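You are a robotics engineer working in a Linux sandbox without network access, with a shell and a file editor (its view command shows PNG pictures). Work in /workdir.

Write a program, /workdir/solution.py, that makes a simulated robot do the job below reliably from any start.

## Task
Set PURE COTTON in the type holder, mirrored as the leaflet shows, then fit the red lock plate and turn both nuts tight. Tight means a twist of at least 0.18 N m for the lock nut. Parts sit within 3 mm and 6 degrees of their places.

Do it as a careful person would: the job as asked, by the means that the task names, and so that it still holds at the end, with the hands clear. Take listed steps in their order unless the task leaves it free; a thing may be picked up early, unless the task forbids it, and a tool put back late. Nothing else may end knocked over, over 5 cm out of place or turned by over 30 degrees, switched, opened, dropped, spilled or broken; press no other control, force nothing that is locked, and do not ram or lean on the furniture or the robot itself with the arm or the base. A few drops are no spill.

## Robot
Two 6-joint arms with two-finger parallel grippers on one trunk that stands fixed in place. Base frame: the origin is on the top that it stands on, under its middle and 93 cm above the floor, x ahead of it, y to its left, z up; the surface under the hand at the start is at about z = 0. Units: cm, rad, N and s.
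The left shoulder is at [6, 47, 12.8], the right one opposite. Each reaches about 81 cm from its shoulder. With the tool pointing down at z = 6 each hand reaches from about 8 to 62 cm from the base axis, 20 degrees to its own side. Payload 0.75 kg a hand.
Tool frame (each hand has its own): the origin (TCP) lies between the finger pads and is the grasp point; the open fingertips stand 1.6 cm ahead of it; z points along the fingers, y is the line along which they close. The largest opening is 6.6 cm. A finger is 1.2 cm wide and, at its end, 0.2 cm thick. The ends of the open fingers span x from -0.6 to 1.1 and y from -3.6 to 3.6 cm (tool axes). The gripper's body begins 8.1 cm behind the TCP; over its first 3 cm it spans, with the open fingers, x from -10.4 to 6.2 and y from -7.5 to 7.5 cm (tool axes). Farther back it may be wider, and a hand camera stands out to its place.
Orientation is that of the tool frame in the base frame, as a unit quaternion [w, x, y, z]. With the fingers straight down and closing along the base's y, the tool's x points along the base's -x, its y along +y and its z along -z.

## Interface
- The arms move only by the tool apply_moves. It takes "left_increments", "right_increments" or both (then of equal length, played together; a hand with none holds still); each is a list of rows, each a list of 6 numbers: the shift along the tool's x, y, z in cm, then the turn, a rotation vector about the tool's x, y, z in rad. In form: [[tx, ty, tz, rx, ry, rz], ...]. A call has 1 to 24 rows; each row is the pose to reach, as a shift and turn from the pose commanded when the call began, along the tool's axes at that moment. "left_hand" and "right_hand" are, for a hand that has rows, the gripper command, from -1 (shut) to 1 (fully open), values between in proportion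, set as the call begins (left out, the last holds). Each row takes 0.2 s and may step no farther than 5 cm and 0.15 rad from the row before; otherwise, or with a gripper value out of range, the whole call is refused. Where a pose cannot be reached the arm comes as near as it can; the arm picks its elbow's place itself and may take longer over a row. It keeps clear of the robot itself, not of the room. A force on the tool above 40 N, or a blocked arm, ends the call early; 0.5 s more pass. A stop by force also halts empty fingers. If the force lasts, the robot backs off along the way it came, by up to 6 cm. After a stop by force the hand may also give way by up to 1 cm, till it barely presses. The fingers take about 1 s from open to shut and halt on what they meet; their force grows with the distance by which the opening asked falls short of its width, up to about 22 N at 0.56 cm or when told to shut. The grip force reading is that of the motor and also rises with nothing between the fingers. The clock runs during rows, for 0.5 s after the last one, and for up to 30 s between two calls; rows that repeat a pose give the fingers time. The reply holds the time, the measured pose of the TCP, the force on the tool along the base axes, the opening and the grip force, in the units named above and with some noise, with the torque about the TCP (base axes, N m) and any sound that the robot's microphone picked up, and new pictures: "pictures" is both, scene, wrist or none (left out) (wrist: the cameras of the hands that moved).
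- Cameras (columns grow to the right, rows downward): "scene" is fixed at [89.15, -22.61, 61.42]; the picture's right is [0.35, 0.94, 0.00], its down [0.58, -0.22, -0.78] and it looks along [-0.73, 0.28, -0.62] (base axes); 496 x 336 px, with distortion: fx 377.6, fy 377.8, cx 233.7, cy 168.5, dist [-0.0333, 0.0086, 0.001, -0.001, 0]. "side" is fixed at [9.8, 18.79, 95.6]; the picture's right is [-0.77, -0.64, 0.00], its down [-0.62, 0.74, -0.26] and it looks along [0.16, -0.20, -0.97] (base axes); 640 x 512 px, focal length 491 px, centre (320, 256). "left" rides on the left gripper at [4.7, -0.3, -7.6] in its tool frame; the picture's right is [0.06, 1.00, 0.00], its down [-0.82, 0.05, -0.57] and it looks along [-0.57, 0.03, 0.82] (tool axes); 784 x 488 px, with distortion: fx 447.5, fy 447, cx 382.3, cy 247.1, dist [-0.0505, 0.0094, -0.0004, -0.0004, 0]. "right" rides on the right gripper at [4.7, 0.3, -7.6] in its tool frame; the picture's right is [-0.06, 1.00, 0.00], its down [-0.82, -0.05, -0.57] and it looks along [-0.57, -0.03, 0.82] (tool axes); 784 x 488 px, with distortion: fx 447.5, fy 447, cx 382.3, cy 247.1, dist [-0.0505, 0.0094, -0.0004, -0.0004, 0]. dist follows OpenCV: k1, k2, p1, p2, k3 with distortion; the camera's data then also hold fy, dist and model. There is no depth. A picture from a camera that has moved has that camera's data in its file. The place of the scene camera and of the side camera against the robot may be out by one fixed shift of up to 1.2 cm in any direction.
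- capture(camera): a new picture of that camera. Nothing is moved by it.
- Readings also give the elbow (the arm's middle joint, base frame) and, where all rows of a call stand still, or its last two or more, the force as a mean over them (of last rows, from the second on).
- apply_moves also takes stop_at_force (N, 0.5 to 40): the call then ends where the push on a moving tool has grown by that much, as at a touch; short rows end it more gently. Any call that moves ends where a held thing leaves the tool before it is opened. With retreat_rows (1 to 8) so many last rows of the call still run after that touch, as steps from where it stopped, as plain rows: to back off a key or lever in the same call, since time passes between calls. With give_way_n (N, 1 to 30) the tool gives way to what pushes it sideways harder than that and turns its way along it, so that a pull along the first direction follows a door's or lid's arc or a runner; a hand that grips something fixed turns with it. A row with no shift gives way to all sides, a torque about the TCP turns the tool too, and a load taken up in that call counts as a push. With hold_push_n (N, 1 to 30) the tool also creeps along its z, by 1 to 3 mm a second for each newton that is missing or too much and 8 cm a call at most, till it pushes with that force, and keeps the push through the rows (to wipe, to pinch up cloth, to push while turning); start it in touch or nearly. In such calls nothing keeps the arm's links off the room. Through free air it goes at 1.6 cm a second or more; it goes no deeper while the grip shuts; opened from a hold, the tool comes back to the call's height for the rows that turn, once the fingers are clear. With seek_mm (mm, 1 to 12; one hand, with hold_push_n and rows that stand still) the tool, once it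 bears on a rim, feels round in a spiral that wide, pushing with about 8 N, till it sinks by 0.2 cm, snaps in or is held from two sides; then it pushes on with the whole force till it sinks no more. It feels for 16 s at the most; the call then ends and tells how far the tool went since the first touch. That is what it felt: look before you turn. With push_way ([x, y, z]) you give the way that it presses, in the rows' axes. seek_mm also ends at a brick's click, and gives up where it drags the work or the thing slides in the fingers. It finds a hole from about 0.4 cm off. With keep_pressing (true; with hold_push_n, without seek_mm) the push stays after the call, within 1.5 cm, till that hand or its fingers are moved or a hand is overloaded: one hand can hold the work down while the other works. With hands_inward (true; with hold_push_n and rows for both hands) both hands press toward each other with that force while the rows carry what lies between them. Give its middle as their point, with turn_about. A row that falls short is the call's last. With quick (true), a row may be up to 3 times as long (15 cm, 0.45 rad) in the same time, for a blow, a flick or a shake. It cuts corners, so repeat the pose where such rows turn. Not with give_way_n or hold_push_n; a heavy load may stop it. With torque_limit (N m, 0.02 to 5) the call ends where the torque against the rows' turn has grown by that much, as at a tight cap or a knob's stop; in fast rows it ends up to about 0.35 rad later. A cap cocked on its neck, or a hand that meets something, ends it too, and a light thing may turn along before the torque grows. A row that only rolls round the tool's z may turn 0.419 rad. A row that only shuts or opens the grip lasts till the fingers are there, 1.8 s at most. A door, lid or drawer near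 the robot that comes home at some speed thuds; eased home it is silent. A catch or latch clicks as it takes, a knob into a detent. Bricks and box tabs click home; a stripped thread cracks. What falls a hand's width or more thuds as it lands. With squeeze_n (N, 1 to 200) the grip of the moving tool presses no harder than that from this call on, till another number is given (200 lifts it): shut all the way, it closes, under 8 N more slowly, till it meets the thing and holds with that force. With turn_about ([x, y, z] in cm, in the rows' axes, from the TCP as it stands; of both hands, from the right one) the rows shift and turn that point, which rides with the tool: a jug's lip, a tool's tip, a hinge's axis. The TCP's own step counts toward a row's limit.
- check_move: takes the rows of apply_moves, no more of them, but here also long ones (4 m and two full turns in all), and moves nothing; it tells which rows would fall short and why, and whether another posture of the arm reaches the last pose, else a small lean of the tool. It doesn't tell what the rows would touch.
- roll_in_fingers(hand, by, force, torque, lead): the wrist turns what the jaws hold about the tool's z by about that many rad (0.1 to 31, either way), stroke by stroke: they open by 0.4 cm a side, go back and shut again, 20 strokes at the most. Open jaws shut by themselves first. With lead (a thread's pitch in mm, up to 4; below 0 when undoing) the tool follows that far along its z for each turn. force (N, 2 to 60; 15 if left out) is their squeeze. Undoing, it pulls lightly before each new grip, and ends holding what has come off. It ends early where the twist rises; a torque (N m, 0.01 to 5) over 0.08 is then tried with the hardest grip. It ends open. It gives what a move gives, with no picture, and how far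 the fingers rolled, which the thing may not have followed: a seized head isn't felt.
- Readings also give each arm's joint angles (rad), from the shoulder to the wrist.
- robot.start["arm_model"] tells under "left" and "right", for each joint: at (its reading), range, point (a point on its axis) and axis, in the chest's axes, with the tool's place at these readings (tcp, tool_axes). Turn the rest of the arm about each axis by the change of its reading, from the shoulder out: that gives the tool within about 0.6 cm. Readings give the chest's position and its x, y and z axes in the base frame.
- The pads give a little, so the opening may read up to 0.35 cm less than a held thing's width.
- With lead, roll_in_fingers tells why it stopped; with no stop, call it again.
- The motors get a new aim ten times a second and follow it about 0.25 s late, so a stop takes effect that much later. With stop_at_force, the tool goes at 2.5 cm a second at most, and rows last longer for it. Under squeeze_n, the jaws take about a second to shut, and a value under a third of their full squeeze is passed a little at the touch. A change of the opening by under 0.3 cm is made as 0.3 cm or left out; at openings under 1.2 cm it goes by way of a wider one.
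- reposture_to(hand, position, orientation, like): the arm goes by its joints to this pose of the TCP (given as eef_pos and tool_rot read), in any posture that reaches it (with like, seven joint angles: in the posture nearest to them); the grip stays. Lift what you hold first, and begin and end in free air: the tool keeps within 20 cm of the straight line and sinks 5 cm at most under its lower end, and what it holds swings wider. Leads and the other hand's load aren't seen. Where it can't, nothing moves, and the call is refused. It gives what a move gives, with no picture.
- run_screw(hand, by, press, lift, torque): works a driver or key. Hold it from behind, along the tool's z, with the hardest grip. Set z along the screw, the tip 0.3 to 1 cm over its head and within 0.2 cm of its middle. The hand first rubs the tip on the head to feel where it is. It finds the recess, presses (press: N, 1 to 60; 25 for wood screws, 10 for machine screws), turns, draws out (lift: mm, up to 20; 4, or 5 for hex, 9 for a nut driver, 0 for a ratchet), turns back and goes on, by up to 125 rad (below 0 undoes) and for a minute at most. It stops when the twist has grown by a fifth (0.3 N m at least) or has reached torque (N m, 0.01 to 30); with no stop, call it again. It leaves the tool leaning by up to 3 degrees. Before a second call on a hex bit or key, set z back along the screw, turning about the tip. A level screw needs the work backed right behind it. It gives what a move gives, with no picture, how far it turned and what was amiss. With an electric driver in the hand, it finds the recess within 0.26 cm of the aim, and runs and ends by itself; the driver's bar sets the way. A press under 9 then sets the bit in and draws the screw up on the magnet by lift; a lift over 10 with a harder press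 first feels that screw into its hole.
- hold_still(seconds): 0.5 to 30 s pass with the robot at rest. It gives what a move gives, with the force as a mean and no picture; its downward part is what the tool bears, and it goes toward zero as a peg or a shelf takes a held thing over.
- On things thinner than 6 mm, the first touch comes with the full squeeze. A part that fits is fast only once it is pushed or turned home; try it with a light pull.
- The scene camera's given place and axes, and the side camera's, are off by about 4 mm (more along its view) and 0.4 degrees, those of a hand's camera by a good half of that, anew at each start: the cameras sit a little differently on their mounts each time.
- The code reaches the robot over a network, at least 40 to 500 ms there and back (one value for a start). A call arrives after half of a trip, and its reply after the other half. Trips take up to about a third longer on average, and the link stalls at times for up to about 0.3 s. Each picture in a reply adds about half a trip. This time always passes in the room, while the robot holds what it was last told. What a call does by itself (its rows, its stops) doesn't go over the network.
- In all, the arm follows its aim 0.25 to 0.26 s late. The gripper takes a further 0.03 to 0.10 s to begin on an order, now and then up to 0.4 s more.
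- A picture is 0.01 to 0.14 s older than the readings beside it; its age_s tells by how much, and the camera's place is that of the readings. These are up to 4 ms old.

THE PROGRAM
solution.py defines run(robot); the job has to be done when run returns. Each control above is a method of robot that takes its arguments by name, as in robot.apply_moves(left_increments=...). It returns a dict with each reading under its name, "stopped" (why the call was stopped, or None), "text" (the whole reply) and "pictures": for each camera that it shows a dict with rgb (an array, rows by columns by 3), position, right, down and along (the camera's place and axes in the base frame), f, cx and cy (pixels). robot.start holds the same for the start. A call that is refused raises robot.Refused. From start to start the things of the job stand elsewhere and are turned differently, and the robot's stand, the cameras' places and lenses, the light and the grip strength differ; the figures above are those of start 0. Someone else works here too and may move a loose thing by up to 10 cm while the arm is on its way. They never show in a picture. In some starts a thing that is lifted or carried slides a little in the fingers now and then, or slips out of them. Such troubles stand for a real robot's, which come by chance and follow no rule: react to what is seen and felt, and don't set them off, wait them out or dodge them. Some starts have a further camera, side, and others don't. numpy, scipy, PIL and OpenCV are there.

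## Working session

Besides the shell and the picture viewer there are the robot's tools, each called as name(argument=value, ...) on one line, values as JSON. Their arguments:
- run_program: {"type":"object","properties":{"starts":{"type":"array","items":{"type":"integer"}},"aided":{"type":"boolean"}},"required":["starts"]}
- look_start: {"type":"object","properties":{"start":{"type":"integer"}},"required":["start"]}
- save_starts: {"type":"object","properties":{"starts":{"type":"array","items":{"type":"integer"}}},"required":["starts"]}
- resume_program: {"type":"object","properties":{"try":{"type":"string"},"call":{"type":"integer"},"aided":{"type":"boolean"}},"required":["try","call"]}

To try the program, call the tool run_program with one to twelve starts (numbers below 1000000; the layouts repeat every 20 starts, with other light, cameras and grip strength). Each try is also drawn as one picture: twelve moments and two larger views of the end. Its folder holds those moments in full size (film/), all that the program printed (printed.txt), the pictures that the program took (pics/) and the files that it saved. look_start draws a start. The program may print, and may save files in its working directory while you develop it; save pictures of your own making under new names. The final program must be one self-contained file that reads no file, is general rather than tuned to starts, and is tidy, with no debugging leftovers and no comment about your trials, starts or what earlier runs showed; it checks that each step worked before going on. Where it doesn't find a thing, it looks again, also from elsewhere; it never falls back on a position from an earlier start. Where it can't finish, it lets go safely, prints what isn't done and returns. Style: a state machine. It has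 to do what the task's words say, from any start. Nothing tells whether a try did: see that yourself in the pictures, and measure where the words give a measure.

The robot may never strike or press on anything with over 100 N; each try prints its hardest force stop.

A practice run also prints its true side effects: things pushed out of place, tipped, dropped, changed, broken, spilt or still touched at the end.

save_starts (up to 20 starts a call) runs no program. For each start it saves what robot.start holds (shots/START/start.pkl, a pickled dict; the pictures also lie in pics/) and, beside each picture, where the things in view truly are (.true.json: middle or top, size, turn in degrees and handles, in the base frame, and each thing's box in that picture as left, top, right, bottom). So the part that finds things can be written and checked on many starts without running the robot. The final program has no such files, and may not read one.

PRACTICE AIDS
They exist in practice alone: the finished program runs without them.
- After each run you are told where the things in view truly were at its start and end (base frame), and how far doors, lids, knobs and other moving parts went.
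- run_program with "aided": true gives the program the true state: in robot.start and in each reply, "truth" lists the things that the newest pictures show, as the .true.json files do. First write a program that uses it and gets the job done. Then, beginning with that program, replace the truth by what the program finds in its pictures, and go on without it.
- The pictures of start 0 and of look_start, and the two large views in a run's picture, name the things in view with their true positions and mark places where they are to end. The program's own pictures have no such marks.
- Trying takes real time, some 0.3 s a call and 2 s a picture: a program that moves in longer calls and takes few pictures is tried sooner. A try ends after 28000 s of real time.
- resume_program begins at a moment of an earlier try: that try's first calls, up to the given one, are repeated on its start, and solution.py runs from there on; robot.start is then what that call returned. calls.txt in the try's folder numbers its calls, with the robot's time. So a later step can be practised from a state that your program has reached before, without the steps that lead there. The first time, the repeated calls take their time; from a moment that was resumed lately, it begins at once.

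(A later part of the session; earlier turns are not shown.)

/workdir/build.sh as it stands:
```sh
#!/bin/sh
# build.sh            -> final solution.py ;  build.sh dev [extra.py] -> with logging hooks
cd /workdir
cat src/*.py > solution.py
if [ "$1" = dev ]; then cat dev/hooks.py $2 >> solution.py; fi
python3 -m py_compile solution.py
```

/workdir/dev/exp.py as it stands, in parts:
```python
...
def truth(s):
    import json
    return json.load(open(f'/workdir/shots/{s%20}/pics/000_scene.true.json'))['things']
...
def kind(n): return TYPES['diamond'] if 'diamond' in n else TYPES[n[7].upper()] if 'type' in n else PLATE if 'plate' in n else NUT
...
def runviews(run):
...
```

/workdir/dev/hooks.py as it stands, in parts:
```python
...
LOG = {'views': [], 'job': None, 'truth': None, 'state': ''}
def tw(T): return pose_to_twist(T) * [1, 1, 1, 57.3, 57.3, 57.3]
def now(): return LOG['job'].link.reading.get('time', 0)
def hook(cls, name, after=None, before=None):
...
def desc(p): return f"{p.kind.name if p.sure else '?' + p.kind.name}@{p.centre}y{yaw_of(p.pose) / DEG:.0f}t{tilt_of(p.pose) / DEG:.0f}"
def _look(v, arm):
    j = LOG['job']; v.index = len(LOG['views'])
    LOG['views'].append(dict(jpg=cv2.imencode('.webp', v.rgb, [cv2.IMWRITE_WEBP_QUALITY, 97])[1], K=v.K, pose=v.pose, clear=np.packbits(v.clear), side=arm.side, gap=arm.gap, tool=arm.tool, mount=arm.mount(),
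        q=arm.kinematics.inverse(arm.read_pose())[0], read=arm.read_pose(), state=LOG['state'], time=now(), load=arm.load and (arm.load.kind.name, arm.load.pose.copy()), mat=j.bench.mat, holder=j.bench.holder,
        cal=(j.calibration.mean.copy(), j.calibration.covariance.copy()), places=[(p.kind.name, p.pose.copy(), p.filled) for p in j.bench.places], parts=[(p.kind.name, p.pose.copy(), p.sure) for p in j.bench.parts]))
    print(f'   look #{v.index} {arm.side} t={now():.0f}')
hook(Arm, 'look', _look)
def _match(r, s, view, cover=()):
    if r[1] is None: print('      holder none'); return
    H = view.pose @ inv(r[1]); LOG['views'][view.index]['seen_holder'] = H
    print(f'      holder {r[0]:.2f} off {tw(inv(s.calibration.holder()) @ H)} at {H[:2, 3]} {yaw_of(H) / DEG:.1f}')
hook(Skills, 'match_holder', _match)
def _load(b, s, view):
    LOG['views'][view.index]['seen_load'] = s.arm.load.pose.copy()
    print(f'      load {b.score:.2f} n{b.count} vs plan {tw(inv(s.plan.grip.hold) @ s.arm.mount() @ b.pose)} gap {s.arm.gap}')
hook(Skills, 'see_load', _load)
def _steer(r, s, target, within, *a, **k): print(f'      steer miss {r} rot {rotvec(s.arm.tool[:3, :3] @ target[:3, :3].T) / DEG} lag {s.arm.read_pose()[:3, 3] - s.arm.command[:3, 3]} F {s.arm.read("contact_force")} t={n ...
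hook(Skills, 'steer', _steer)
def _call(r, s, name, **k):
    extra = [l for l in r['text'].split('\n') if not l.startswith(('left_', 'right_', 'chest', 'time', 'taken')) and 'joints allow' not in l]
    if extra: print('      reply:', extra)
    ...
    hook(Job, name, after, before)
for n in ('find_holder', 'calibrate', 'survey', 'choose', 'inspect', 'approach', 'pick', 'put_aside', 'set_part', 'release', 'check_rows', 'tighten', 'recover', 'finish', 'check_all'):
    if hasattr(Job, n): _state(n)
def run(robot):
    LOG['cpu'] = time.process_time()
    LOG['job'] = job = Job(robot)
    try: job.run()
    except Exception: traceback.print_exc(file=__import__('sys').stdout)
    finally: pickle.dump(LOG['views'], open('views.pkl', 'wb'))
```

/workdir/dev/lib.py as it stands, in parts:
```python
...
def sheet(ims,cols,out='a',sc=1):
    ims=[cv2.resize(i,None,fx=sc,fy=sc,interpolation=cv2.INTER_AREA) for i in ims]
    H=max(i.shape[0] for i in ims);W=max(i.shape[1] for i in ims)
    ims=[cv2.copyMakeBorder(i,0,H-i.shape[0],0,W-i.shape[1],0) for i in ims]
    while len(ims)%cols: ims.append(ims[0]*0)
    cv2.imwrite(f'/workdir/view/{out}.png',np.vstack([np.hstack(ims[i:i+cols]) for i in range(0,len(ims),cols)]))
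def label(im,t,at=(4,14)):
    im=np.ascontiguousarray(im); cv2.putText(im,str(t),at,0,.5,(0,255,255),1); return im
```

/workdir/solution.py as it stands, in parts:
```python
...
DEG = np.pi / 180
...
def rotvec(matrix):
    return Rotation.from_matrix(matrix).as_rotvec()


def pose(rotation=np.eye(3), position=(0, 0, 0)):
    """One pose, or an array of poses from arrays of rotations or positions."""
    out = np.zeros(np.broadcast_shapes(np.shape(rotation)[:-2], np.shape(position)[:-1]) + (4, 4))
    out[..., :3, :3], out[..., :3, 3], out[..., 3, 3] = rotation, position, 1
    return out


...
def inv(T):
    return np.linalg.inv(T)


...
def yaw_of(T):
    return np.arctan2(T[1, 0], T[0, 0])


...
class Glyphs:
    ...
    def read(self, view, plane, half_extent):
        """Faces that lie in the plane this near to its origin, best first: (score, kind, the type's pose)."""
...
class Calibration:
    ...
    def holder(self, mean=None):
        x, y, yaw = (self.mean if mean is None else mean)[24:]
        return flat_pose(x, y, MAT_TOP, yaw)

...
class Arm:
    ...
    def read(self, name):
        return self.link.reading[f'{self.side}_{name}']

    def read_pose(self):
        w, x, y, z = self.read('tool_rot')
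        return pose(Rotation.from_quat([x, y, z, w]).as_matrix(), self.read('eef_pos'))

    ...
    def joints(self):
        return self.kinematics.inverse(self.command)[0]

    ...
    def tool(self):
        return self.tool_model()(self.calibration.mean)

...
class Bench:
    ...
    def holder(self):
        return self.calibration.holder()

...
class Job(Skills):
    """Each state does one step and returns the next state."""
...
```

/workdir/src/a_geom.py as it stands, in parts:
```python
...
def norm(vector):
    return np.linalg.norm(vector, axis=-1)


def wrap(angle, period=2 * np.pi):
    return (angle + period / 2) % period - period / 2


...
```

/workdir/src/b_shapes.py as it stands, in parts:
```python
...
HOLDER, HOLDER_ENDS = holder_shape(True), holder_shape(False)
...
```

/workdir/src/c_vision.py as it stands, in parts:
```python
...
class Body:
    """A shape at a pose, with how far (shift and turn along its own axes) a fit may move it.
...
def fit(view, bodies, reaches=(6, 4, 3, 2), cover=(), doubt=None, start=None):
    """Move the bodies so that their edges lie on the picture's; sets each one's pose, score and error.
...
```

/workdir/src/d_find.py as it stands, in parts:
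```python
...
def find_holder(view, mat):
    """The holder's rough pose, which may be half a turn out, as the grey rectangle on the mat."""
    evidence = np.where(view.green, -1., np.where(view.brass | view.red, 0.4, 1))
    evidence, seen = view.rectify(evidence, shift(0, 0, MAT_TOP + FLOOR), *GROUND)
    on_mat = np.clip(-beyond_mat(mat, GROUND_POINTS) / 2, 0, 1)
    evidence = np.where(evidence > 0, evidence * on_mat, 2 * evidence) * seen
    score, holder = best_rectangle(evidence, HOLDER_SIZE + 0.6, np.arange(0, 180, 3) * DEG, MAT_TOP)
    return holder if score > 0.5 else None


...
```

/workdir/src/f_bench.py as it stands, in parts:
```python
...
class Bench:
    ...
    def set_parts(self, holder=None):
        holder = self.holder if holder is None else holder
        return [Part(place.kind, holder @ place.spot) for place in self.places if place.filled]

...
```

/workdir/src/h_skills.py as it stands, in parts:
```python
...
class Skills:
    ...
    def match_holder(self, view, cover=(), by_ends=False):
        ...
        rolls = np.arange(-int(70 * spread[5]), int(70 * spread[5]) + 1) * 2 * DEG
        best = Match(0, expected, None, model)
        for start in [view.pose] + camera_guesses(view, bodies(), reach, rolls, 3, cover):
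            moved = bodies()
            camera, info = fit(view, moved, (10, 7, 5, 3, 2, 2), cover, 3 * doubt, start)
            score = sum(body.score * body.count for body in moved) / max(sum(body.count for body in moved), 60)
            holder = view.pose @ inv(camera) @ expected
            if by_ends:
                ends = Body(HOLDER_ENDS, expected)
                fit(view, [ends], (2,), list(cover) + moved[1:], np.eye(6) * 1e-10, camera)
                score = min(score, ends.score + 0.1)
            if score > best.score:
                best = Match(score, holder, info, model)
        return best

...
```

```bash
cd /workdir && rm -f .gitignore && python3 - <<'EOF'
p='dev/hooks.py'; s=open(p).read()
a=s.index('def _match('); b=s.index('def _load(')
s=s[:a]+'''def _match(r, s, view, cover=(), by_ends=False):
    H = r.holder; LOG['views'][view.index]['seen_holder'] = H
    t = next((t for t in LOG['truth'] or [] if 'holder' in t['name']), None)
    print(f'      holder {r.score:.2f} off {tw(inv(s.calibration.holder()) @ H)} at {H[:2, 3]} {yaw_of(H) / DEG:.1f}', f"true {t['centre'][:2]} {t['yaw']}" if t else '')
hook(Skills, 'match_holder', _match)
def _place(r, s, view, holder, place): print(f'      place {place.kind.name} {r[0].score:.2f} n{r[0].count} off {r[1] * [1, 1, 1, 57.3, 57.3, 57.3]}')
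hook(Skills, 'see_place', _place)
def _nudge(r, a, target, *x, **k):
    H = LOG['job'].bench.holder[:3, :3]
    print(f'         nudge miss {H.T @ (a.tool[:3, 3] - target[:3, 3])} rot {H.T @ rotvec(a.tool[:3, :3] @ target[:3, :3].T) / DEG} lag {H.T @ (a.read_pose()[:3, 3] - a.command[:3, 3])} F {H.T @ a.read("contact_force")} gap {a.gap} t={now():.0f}')
hook(Arm, 'nudge', _nudge)
hook(Arm, 'roll', lambda r, a, by, *x, **k: print(f'         roll {by:.2f} -> {r} q5 {a.joints[5]:.2f} twist {a.twist:.2f} gap {a.gap} z {a.tool[2, 3]:.2f} t={now():.0f}'))
hook(Arm, 'grip', lambda r, a, o, *x, **k: o == 0 and print(f'         shut gap {a.gap} gf {a.read("grip_force")}'))
hook(Bench, 'confirm', lambda r, b, v, e: print('      confirm', r and desc(r)))
hook(None, 'searched', lambda r, v, p, *a: print(f'      searched {r.score:.2f} n{r.count} moved {tw(inv(p.pose) @ r.pose)}'))
def _capture(f):
    def g(**k):
        r = f(**k); LOG['truth'] = r.get('truth'); return r
    return g
class Spy:
    def __init__(s, r): s.r = r; s.capture = _capture(r.capture)
    def __getattr__(s, n): return getattr(s.r, n)
'''+s[b:]
s=s.replace("hook(Skills, 'steer', _steer)\n","")
s=s[:s.index('def _steer')]+s[s.index('def _call'):]
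s=s.replace("places=[(p.kind.name, p.pose.copy(), p.filled)","truth=LOG['truth'], places=[(p.kind.name, p.spot.copy(), p.filled)")
s=s.replace("'check_rows', 'tighten', 'recover', 'finish', 'check_all')","'check_holder', 'reach_nut', 'run_nut_down', 'tighten_nut', 'recover', 'finish', 'choose_for_load', 'begin_survey')")
s=s.replace("Job(robot)","Job(Spy(robot))")
open(p,'w').write(s)
EOF
mkdir -p backups && cp -r src backups/src1 && ./build.sh dev && tail -30 solution.py
```

```text
class Spy:
    def __init__(s, r): s.r = r; s.capture = _capture(r.capture)
    def __getattr__(s, n): return getattr(s.r, n)
def _load(b, s, view):
    LOG['views'][view.index]['seen_load'] = s.arm.load.pose.copy()
    print(f'      load {b.score:.2f} n{b.count} vs plan {tw(inv(s.plan.grip.hold) @ s.arm.mount() @ b.pose)} gap {s.arm.gap}')
hook(Skills, 'see_load', _load)
def _call(r, s, name, **k):
    extra = [l for l in r['text'].split('\n') if not l.startswith(('left_', 'right_', 'chest', 'time', 'taken')) and 'joints allow' not in l]
    if extra: print('      reply:', extra)
hook(Link, 'call', _call)
hook(None, 'fit_outlines', lambda r, kind, o: print(f'      outlines {kind.name} miss {r[1]:.3f} size {r[0].kind.size} {desc(r[0])} whole {[int(x.whole.sum()) for x in o]}'))
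hook(None, 'identify', lambda r, *a: print('      identify', r and desc(r)))
def _state(name):
    def before(s):
        LOG['state'] = name
        if name != 'choose': print(f'{name} t={now():.0f} cpu={time.process_time() - LOG["cpu"]:.0f} {s.arm.side}')
        if name in ('approach',): p = s.plan; print(f'   {p.grip.arm.side} {desc(p.grip.part)} -> {"place" if p.place else "aside " + str(p.spot[:3, 3]) + " tilt %.0f" % (tilt_of(p.spot) / DEG)} tooltilt {angle_between((p.grip.part.pose @ p.grip.tool)[:3, 2], -Z) / DEG:.0f} open {p.grip.opening:.1f} cost {p.cost:.1f}')
        if name == 'inspect': print('  ', desc(s.doubtful))
    def after(r, s):
        if name == 'survey' and s.unseen is None: print('   mat', s.bench.mat[:2, 3], yaw_of(s.bench.mat) / DEG, 'parts', len(s.bench.parts)); [print('     ', desc(p)) for p in s.bench.parts]
    hook(Job, name, after, before)
for n in ('find_holder', 'calibrate', 'survey', 'choose', 'inspect', 'approach', 'pick', 'put_aside', 'set_part', 'release', 'check_holder', 'reach_nut', 'run_nut_down', 'tighten_nut', 'recover', 'finish', 'choose_for_load', 'begin_survey'):
    if hasattr(Job, n): _state(n)
def run(robot):
    LOG['cpu'] = time.process_time()
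    LOG['job'] = job = Job(Spy(robot))
    try: job.run()
    except Exception: traceback.print_exc(file=__import__('sys').stdout)
    finally: pickle.dump(LOG['views'], open('views.pkl', 'wb'))
```

run_program(starts=[2], aided=true)

```text
start 2: the program ran to its end; ended at 191 s after 142 calls; force stops 0; side effects: none; picture: runs/014_start2/film.png
truly, at the start (base frame, cm): type holder middle [21.8, 0.4, 2.7], turned 98.0 degrees; diamond type middle [38.2, -7.9, 2.3], turned -51.0 degrees; letter e type middle [31.1, -14.8, 2.3], turned 51.0 degrees; letter r type middle [41.2, -2.2, 2.3], turned 49.0 degrees; letter u type middle [24.7, -13.8, 2.3], turned -61.0 degrees; letter p type middle [49.2, -3.9, 2.3], turned 126.0 degrees; diamond type middle [48.5, -17.4, 2.3], turned -128.0 degrees; letter n type middle [45.5, 0.2, 2.3], turned 80.0 degrees; letter o type middle [46.9, 15.2, 2.3], turned 38.0 degrees; letter t type middle [52.1, -9.2, 2.3], turned 162.0 degrees; letter t type middle [34.1, -7.8, 2.3], turned -54.0 degrees; letter o type middle [22.0, -18.1, 2.3], turned 58.0 degrees; letter c type middle [30.7, 18.2, 2.3], turned -70.0 degrees; lock plate middle [36.1, 6.5, 1.6], turned -94.0 degrees; lock nut middle [39.8, 19.2, 1.8], turned 119.0 degrees; lock nut middle [49.4, 21.2, 1.8], turned 128.0 degrees
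truly, at the end (base frame, cm): type holder middle [21.8, 0.4, 2.7], turned 98.0 degrees; diamond type middle [38.2, -7.9, 2.3], turned -51.0 degrees; letter e type middle [31.1, -14.8, 2.3], turned 51.0 degrees; letter r type middle [41.2, -2.2, 2.3], turned 49.0 degrees; letter u type middle [24.7, -13.8, 2.3], turned -61.0 degrees; letter p type middle [49.2, -3.9, 2.3], turned 126.0 degrees; diamond type middle [48.5, -17.4, 2.3], turned -128.0 degrees; letter n type middle [45.5, 0.2, 2.3], turned 80.0 degrees; letter o type middle [46.9, 15.2, 2.3], turned 38.0 degrees; letter t type middle [52.1, -9.2, 2.3], turned 162.0 degrees; letter t type middle [34.1, -7.8, 2.3], turned -54.0 degrees; letter o type middle [22.0, -18.1, 2.3], turned 58.0 degrees; letter c type middle [30.7, 18.2, 2.3], turned -70.0 degrees; lock plate middle [36.1, 6.5, 1.6], turned -94.0 degrees; lock nut middle [39.8, 19.2, 1.8], turned 119.0 degrees; lock nut middle [49.4, 21.2, 1.8], turned 128.0 degrees
der t=57 cpu=10 right
   look #21 right t=60
   look #22 right t=62
   look #23 right t=64
   look #24 right t=67
   look #25 right t=69
      holder 0.10 off [ 0.45 -0.12 -0.21 -1.46  0.67 -1.15] at [22.3   0.47] 97.8 true [21.8, 0.4] 98.0
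      holder 0.23 off [-0.36  0.13 -0.04  1.84 -4.76 -1.14] at [22.32  0.38] -82.2 true [21.8, 0.4] 98.0
   look #26 right t=73
   look #27 right t=76
find_holder t=76 cpu=14 right
   look #28 right t=78
   look #29 right t=80
   look #30 right t=83
   look #31 right t=85
   look #32 right t=88
   look #33 right t=91
   look #34 right t=94
find_holder t=94 cpu=17 right
   look #35 right t=96
   look #36 right t=99
   look #37 right t=101
   look #38 right t=103
   look #39 right t=108
   look #40 right t=112
   look #41 right t=114
find_holder t=114 cpu=20 right
   look #42 right t=116
   look #43 right t=118
   look #44 right t=121
   look #45 right t=124
   look #46 right t=126
   look #47 right t=129
   look #48 right t=132
find_holder t=132 cpu=23 right
   look #49 right t=134
   look #50 right t=136
   look #51 right t=138
   look #52 right t=141
   look #53 right t=143
      holder 0.10 off [ 0.49 -0.11 -0.22 -1.43  0.63 -1.11] at [22.29  0.5 ] 97.9 true [21.8, 0.4] 98.0
      holder 0.31 off [ 0.05  0.1  -0.24  1.32 -1.43 -1.06] at [22.36 -0.03] -82.1 true [21.8, 0.4] 98.0
   look #54 right t=148
   look #55 right t=150
find_holder t=150 cpu=26 right
   look #56 right t=153
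   look #57 right t=156
   look #58 right t=158
   look #59 right t=160
   look #60 right t=162
   look #61 right t=165
   look #62 right t=167
find_holder t=167 cpu=29 right
   look #63 right t=169
   look #64 right t=171
   look #65 right t=174
   look #66 right t=177
   look #67 right t=179
      holder 0.10 off [ 0.45 -0.15 -0.22 -1.57  0.59 -1.13] at [22.33  0.47] 97.9 true [21.8, 0.4] 98.0
      holder 0.22 off [-0.36  0.15 -0.06  1.81 -4.87 -1.16] at [22.35  0.38] -82.2 true [21.8, 0.4] 98.0
   look #68 right t=183
   look #69 right t=186
find_holder t=186 cpu=33 right
finish t=186 cpu=33 right
Not done: the diamond is not in its place; the E is not in its place; the R is not in its place; the U is not in its place; the P is not in its place; the diamond is not in its place; the N is not in its place; the O is not in its place; the T is not in its place; the T is not in its place; the O is not in its place; the C is not in its place; the lock plate is not in its place; the lock nut is not in its place; the lock nut is not in its place.
```

```bash
cd /workdir && head -40 runs/014_start2/printed.txt; cat > dev/t32.py <<'EOF'
from exp import *
V=runviews('014_start2')
ims=[]
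for i in (0,1,2,3,4,25):
    v=V[i]; r=find_holder(v,v.d['mat']); print(i,v.d['mat'][:2,3],yaw_of(v.d['mat']),None if r is None else (r[:2,3],yaw_of(r)/DEG))
    im=v.rgb[:,:,::-1].copy(); im[v.green]=im[v.green]//2+np.uint8([0,100,0]); ims.append(label(im,i))
sheet(ims,3,sc=.66)
EOF
cd dev; python3 t32.py
```

```text
find_holder t=4 cpu=1 right
   look #0 right t=7
   look #1 right t=9
   look #2 right t=11
   look #3 right t=14
   look #4 right t=16
   look #5 right t=19
   look #6 right t=22
find_holder t=22 cpu=3 right
   look #7 right t=24
   look #8 right t=26
   look #9 right t=28
   look #10 right t=31
   look #11 right t=33
      holder 0.10 off [ 0.44 -0.07 -0.24 -1.34  0.72 -1.16] at [22.26  0.44] 97.8 true [21.8, 0.4] 98.0
      holder 0.25 off [ 0.11  0.05 -0.27  0.99 -1.55 -1.16] at [22.32 -0.1 ] -82.2 true [21.8, 0.4] 98.0
   look #12 right t=38
   look #13 right t=40
find_holder t=40 cpu=7 right
   look #14 right t=43
   look #15 right t=46
   look #16 right t=48
   look #17 right t=50
   look #18 right t=52
   look #19 right t=55
   look #20 right t=57
find_holder t=57 cpu=10 right
   look #21 right t=60
   look #22 right t=62
   look #23 right t=64
   look #24 right t=67
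   look #25 right t=69
      holder 0.10 off [ 0.45 -0.12 -0.21 -1.46  0.67 -1.15] at [22.3   0.47] 97.8 true [21.8, 0.4] 98.0
      holder 0.23 off [-0.36  0.13 -0.04  1.84 -4.76 -1.14] at [22.32  0.38] -82.2 true [21.8, 0.4] 98.0
   look #26 right t=73
   look #27 right t=76
find_holder t=76 cpu=14 right
   look #28 right t=78
   look #29 right t=80
   look #30 right t=83
0 [38.75  0.75] 0.0 None
1 [38.75  0.75] 0.0 None
2 [38.75  0.75] 0.0 None
3 [38.75  0.75] 0.0 (array([21.75,  0.25]), np.float64(96.0))
4 [38.75  0.75] 0.0 None
25 [38.75  0.75] 0.0 (array([22.25,  0.  ]), np.float64(99.0))
```

View /workdir/view/a.png

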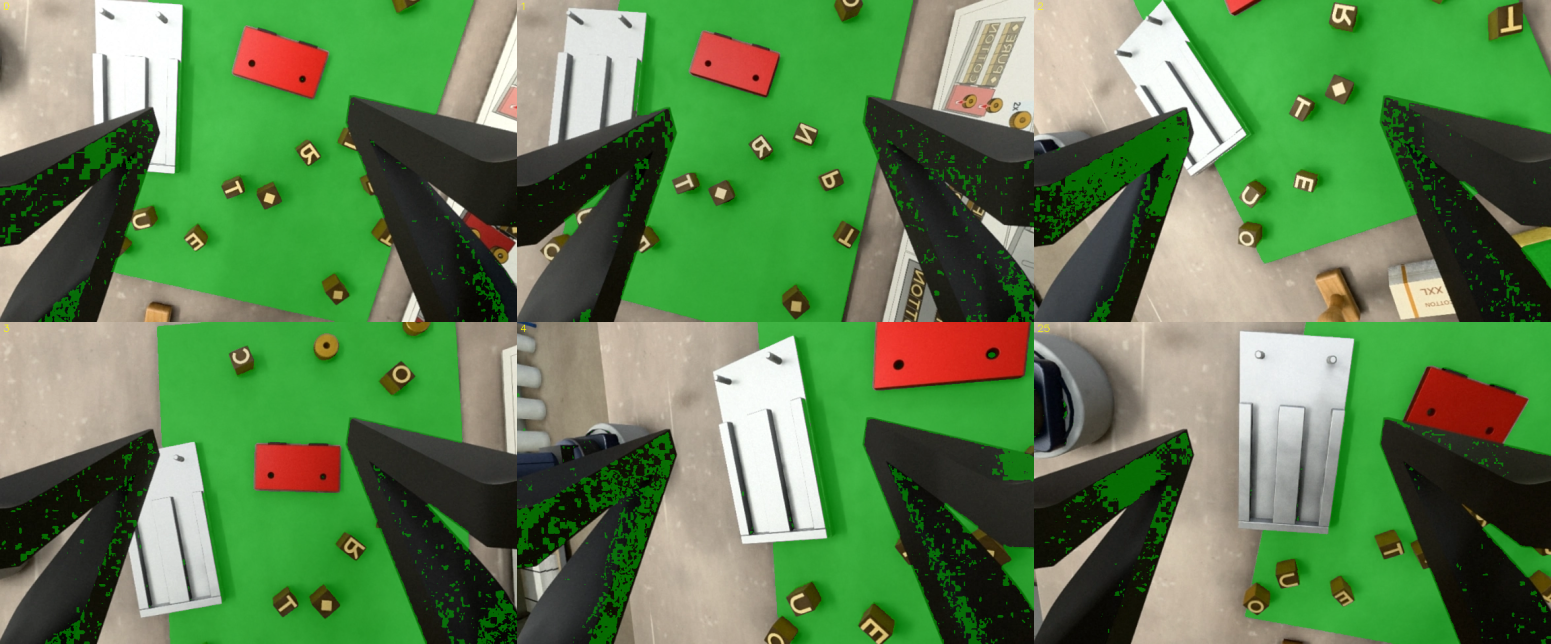

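```bash
cd /workdir && python3 - <<'EOF'
p='src/h_skills.py'; s=open(p).read()
s=s.replace('''                ends = Body(HOLDER_ENDS, expected)
                fit(view, [ends], (2,), list(cover) + moved[1:], np.eye(6) * 1e-10, camera)
''','''                ends = Body(HOLDER_ENDS, holder)
                fit(view, [ends], (2,), list(cover) + [Body(part.kind.shape, part.pose) for part in self.bench.set_parts(holder)])
''')
open(p,'w').write(s)
p='src/d_find.py'; s=open(p).read()
s=s.replace("return holder if score > 0.5 else None","return holder if score > 0.3 else None")
open(p,'w').write(s)
EOF
cat > dev/t32.py <<'EOF'
from exp import *
br=best_rectangle
import lib
def b2(*a):
    r=br(*a); lib.SC=r[0]; return r
lib.best_rectangle=b2
for run in ('014_start2','013_start17','013_start0','013_start9'):
  V=runviews(run); t=truth(int(run.split('start')[1]))[0]; out=[]
  for i,v in enumerate(V[:26]):
    r=find_holder(v,v.d['mat'])
    out.append('%.2f'%lib.SC+('' if r is None else '(%.1f,%.0f)'%(norm(r[:2,3]-t['centre'][:2]),wrap(yaw_of(r)/DEG-t['yaw'],180))))
  print(run,*out)
EOF
cd dev; python3 t32.py
```

```text
014_start2 0.40(0.2,-2) 0.29 0.44(0.4,-2) 0.54(0.2,-2) 0.49(0.7,-2) 0.30 0.28 0.46(0.2,-2) 0.24 0.41(0.2,-2) 0.53(0.2,-2) 0.54(0.4,1) 0.29 0.25 0.45(0.1,-2) 0.25 0.37(0.2,1) 0.51(0.2,-2) 0.47(0.7,-2) 0.26 0.25 0.48(0.2,-2) 0.29 0.44(1.2,-2) 0.54(0.2,-2) 0.56(0.6,1)
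013_start17 0.58(1.7,3) 0.57(0.2,6) 0.68(2.3,3) 0.70(0.2,0) 0.58(1.0,0) 0.48(1.6,3) 0.64(1.6,3) 0.29 0.25 0.47(1.5,3) 0.25 0.32(6.9,-90) 0.20 0.23 0.43(0.6,0) 0.36(6.9,-90) 0.32(0.9,0) 0.60(1.4,0) 0.58(0.5,0) 0.45(0.4,-3) 0.29
013_start0 1.26(2.2,-2) 0.95(1.9,-2) 0.98(0.9,1) 1.01(0.9,1) 0.92(1.2,4) 0.82(0.4,1) 0.97(0.4,-2) 1.00(0.4,1) 0.53(0.2,1) 0.69(4.7,1) 0.73(0.4,1) 0.23 0.48(0.5,1) 0.84(0.4,1) 0.90(0.4,-2) 0.86(0.4,-2) 0.84(0.9,4) 0.99(0.8,4) 0.35(6.0,-5) 0.61(0.2,1) 0.43(0.5,1) 0.55(0.4,-2)
013_start9 1.04(1.0,0) 1.01(1.1,3) 0.90(0.4,0) 0.93(0.8,-3) 0.87(0.8,-3) 0.84(0.3,0) 0.99(0.3,0) 0.80(0.3,0) 0.57(0.8,0) 0.33(1.4,3) 0.93(0.5,0) 0.21 0.39(11.3,30) 0.49(0.7,-3) 0.42(0.6,-3) 0.95(0.7,-3) 0.98(0.8,0) 0.91(0.5,3) 0.98(0.7,0) 1.02(0.5,0) 0.44(0.5,0)
```

```bash
cd /workdir && ./build.sh dev
```

```text
(no output)
```

run_program(starts=[2], aided=true)

```text
start 2: the program ran to its end; ended at 952 s after 633 calls; force stops 0; side effects: none; picture: runs/015_start2/film.png
truly, at the start (base frame, cm): type holder middle [21.8, 0.4, 2.7], turned 98.0 degrees; diamond type middle [38.2, -7.9, 2.3], turned -51.0 degrees; letter e type middle [31.1, -14.8, 2.3], turned 51.0 degrees; letter r type middle [41.2, -2.2, 2.3], turned 49.0 degrees; letter u type middle [24.7, -13.8, 2.3], turned -61.0 degrees; letter p type middle [49.2, -3.9, 2.3], turned 126.0 degrees; diamond type middle [48.5, -17.4, 2.3], turned -128.0 degrees; letter n type middle [45.5, 0.2, 2.3], turned 80.0 degrees; letter o type middle [46.9, 15.2, 2.3], turned 38.0 degrees; letter t type middle [52.1, -9.2, 2.3], turned 162.0 degrees; letter t type middle [34.1, -7.8, 2.3], turned -54.0 degrees; letter o type middle [22.0, -18.1, 2.3], turned 58.0 degrees; letter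 c type middle [30.7, 18.2, 2.3], turned -70.0 degrees; lock plate middle [36.1, 6.5, 1.6], turned -94.0 degrees; lock nut middle [39.8, 19.2, 1.8], turned 119.0 degrees; lock nut middle [49.4, 21.2, 1.8], turned 128.0 degrees
truly, at the end (base frame, cm): type holder middle [22.1, -0.4, 2.7], turned 98.0 degrees; diamond type middle [20.8, -7.5, 3.3], turned -82.0 degrees; letter e type middle [20.5, -5.7, 3.3], turned 98.0 degrees; letter r type middle [20.3, -4.0, 3.3], turned 98.0 degrees; letter u type middle [34.8, -0.4, 2.3], turned 118.0 degrees; letter p type middle [30.4, -3.6, 2.3], turned 118.0 degrees; diamond type middle [30.4, 0.8, 2.3], turned -82.0 degrees; letter n type middle [25.3, -7.0, 3.3], turned 98.0 degrees; letter o type middle [25.0, -5.1, 3.3], turned -82.0 degrees; letter t type middle [24.5, -1.5, 3.3], turned 98.0 degrees; letter t type middle [24.7, -3.2, 3.3], turned 98.0 degrees; letter o type middle [24.2, 0.3, 3.3], turned 98.0 degrees; letter c type middle [24.0, 2.2, 3.3], turned 98.0 degrees; lock plate middle [36.1, 6.5, 1.6], turned -94.0 degrees; lock nut middle [39.8, 19.2, 1.8], turned 119.0 degrees; lock nut middle [49.4, 21.2, 1.8], turned 128.0 degrees
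right t=825
   look #163 right t=828
   look #164 right t=830
   look #165 right t=833
   look #166 right t=843
   mat [37.5   0.75] 0.0 parts 10
      R@[20.17 -3.86  3.27]y98t0
      E@[20.43 -5.55  3.88]y98t1
      P@[30.27 -3.42  2.25]y118t0
      diamond@[30.2   0.73  2.25]y97t0
      lock nut@[49.2  21.49  1.79]y-0t0
      U@[34.56 -0.32  2.24]y118t0
      lock plate@[35.9   6.61  1.64]y-94t0
      ?type@[ 52.17 -27.59   1.07]y0t0
      ?type@[ 28.19 -28.9    1.07]y0t0
      lock nut@[39.77 19.47  1.76]y-0t0
begin_survey t=843 cpu=54 right
survey t=843 cpu=54 right
   look #167 right t=846
   look #168 right t=848
   look #169 right t=851
   look #170 right t=854
   look #171 right t=858
   look #172 right t=861
   look #173 right t=865
   look #174 right t=867
   look #175 right t=870
survey t=875 cpu=55 left
   look #176 left t=879
   look #177 left t=881
   look #178 left t=884
   look #179 left t=886
   look #180 left t=888
   look #181 left t=890
   look #182 left t=893
   look #183 left t=895
   mat [37.5   0.75] 0.0 parts 8
      R@[20.17 -3.86  3.27]y98t0
      E@[20.43 -5.55  3.88]y98t1
      lock plate@[35.96  6.58  1.63]y-94t0
      P@[30.38 -3.3   2.27]y119t0
      U@[34.75 -0.12  2.24]y119t0
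      diamond@[30.3   1.1   2.24]y98t0
      lock nut@[39.59 19.53  1.75]y0t0
      lock nut@[49.17 21.51  1.78]y-0t0
begin_survey t=895 cpu=57 left
survey t=895 cpu=57 left
   look #184 left t=898
   look #185 left t=901
   look #186 left t=903
   look #187 left t=906
   look #188 left t=909
   look #189 left t=912
   look #190 left t=915
   look #191 left t=917
   look #192 left t=919
   look #193 left t=922
   look #194 left t=925
survey t=929 cpu=59 right
   look #195 right t=934
   look #196 right t=937
   look #197 right t=940
   look #198 right t=942
   look #199 right t=944
   mat [37.5   0.75] 0.0 parts 9
      R@[20.17 -3.86  3.27]y98t0
      E@[20.43 -5.55  3.88]y98t1
      lock nut@[30.44  0.83  1.78]y-0t0
      lock nut@[49.25 21.5   1.77]y0t0
      P@[30.33 -3.24  2.25]y119t0
      ?type@[ 48.08 -28.67   1.07]y0t0
      U@[34.63 -0.23  2.23]y118t0
      lock nut@[39.61 19.67  1.79]y-0t0
      lock plate@[35.89  6.69  1.63]y-94t0
begin_survey t=944 cpu=60 right
finish t=944 cpu=60 right
Not done: the E is not in its place; the R is not in its place; the U is not in its place; the P is not in its place; the diamond is not in its place; the lock plate is not in its place; the lock nut is not in its place; the lock nut is not in its place.
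```

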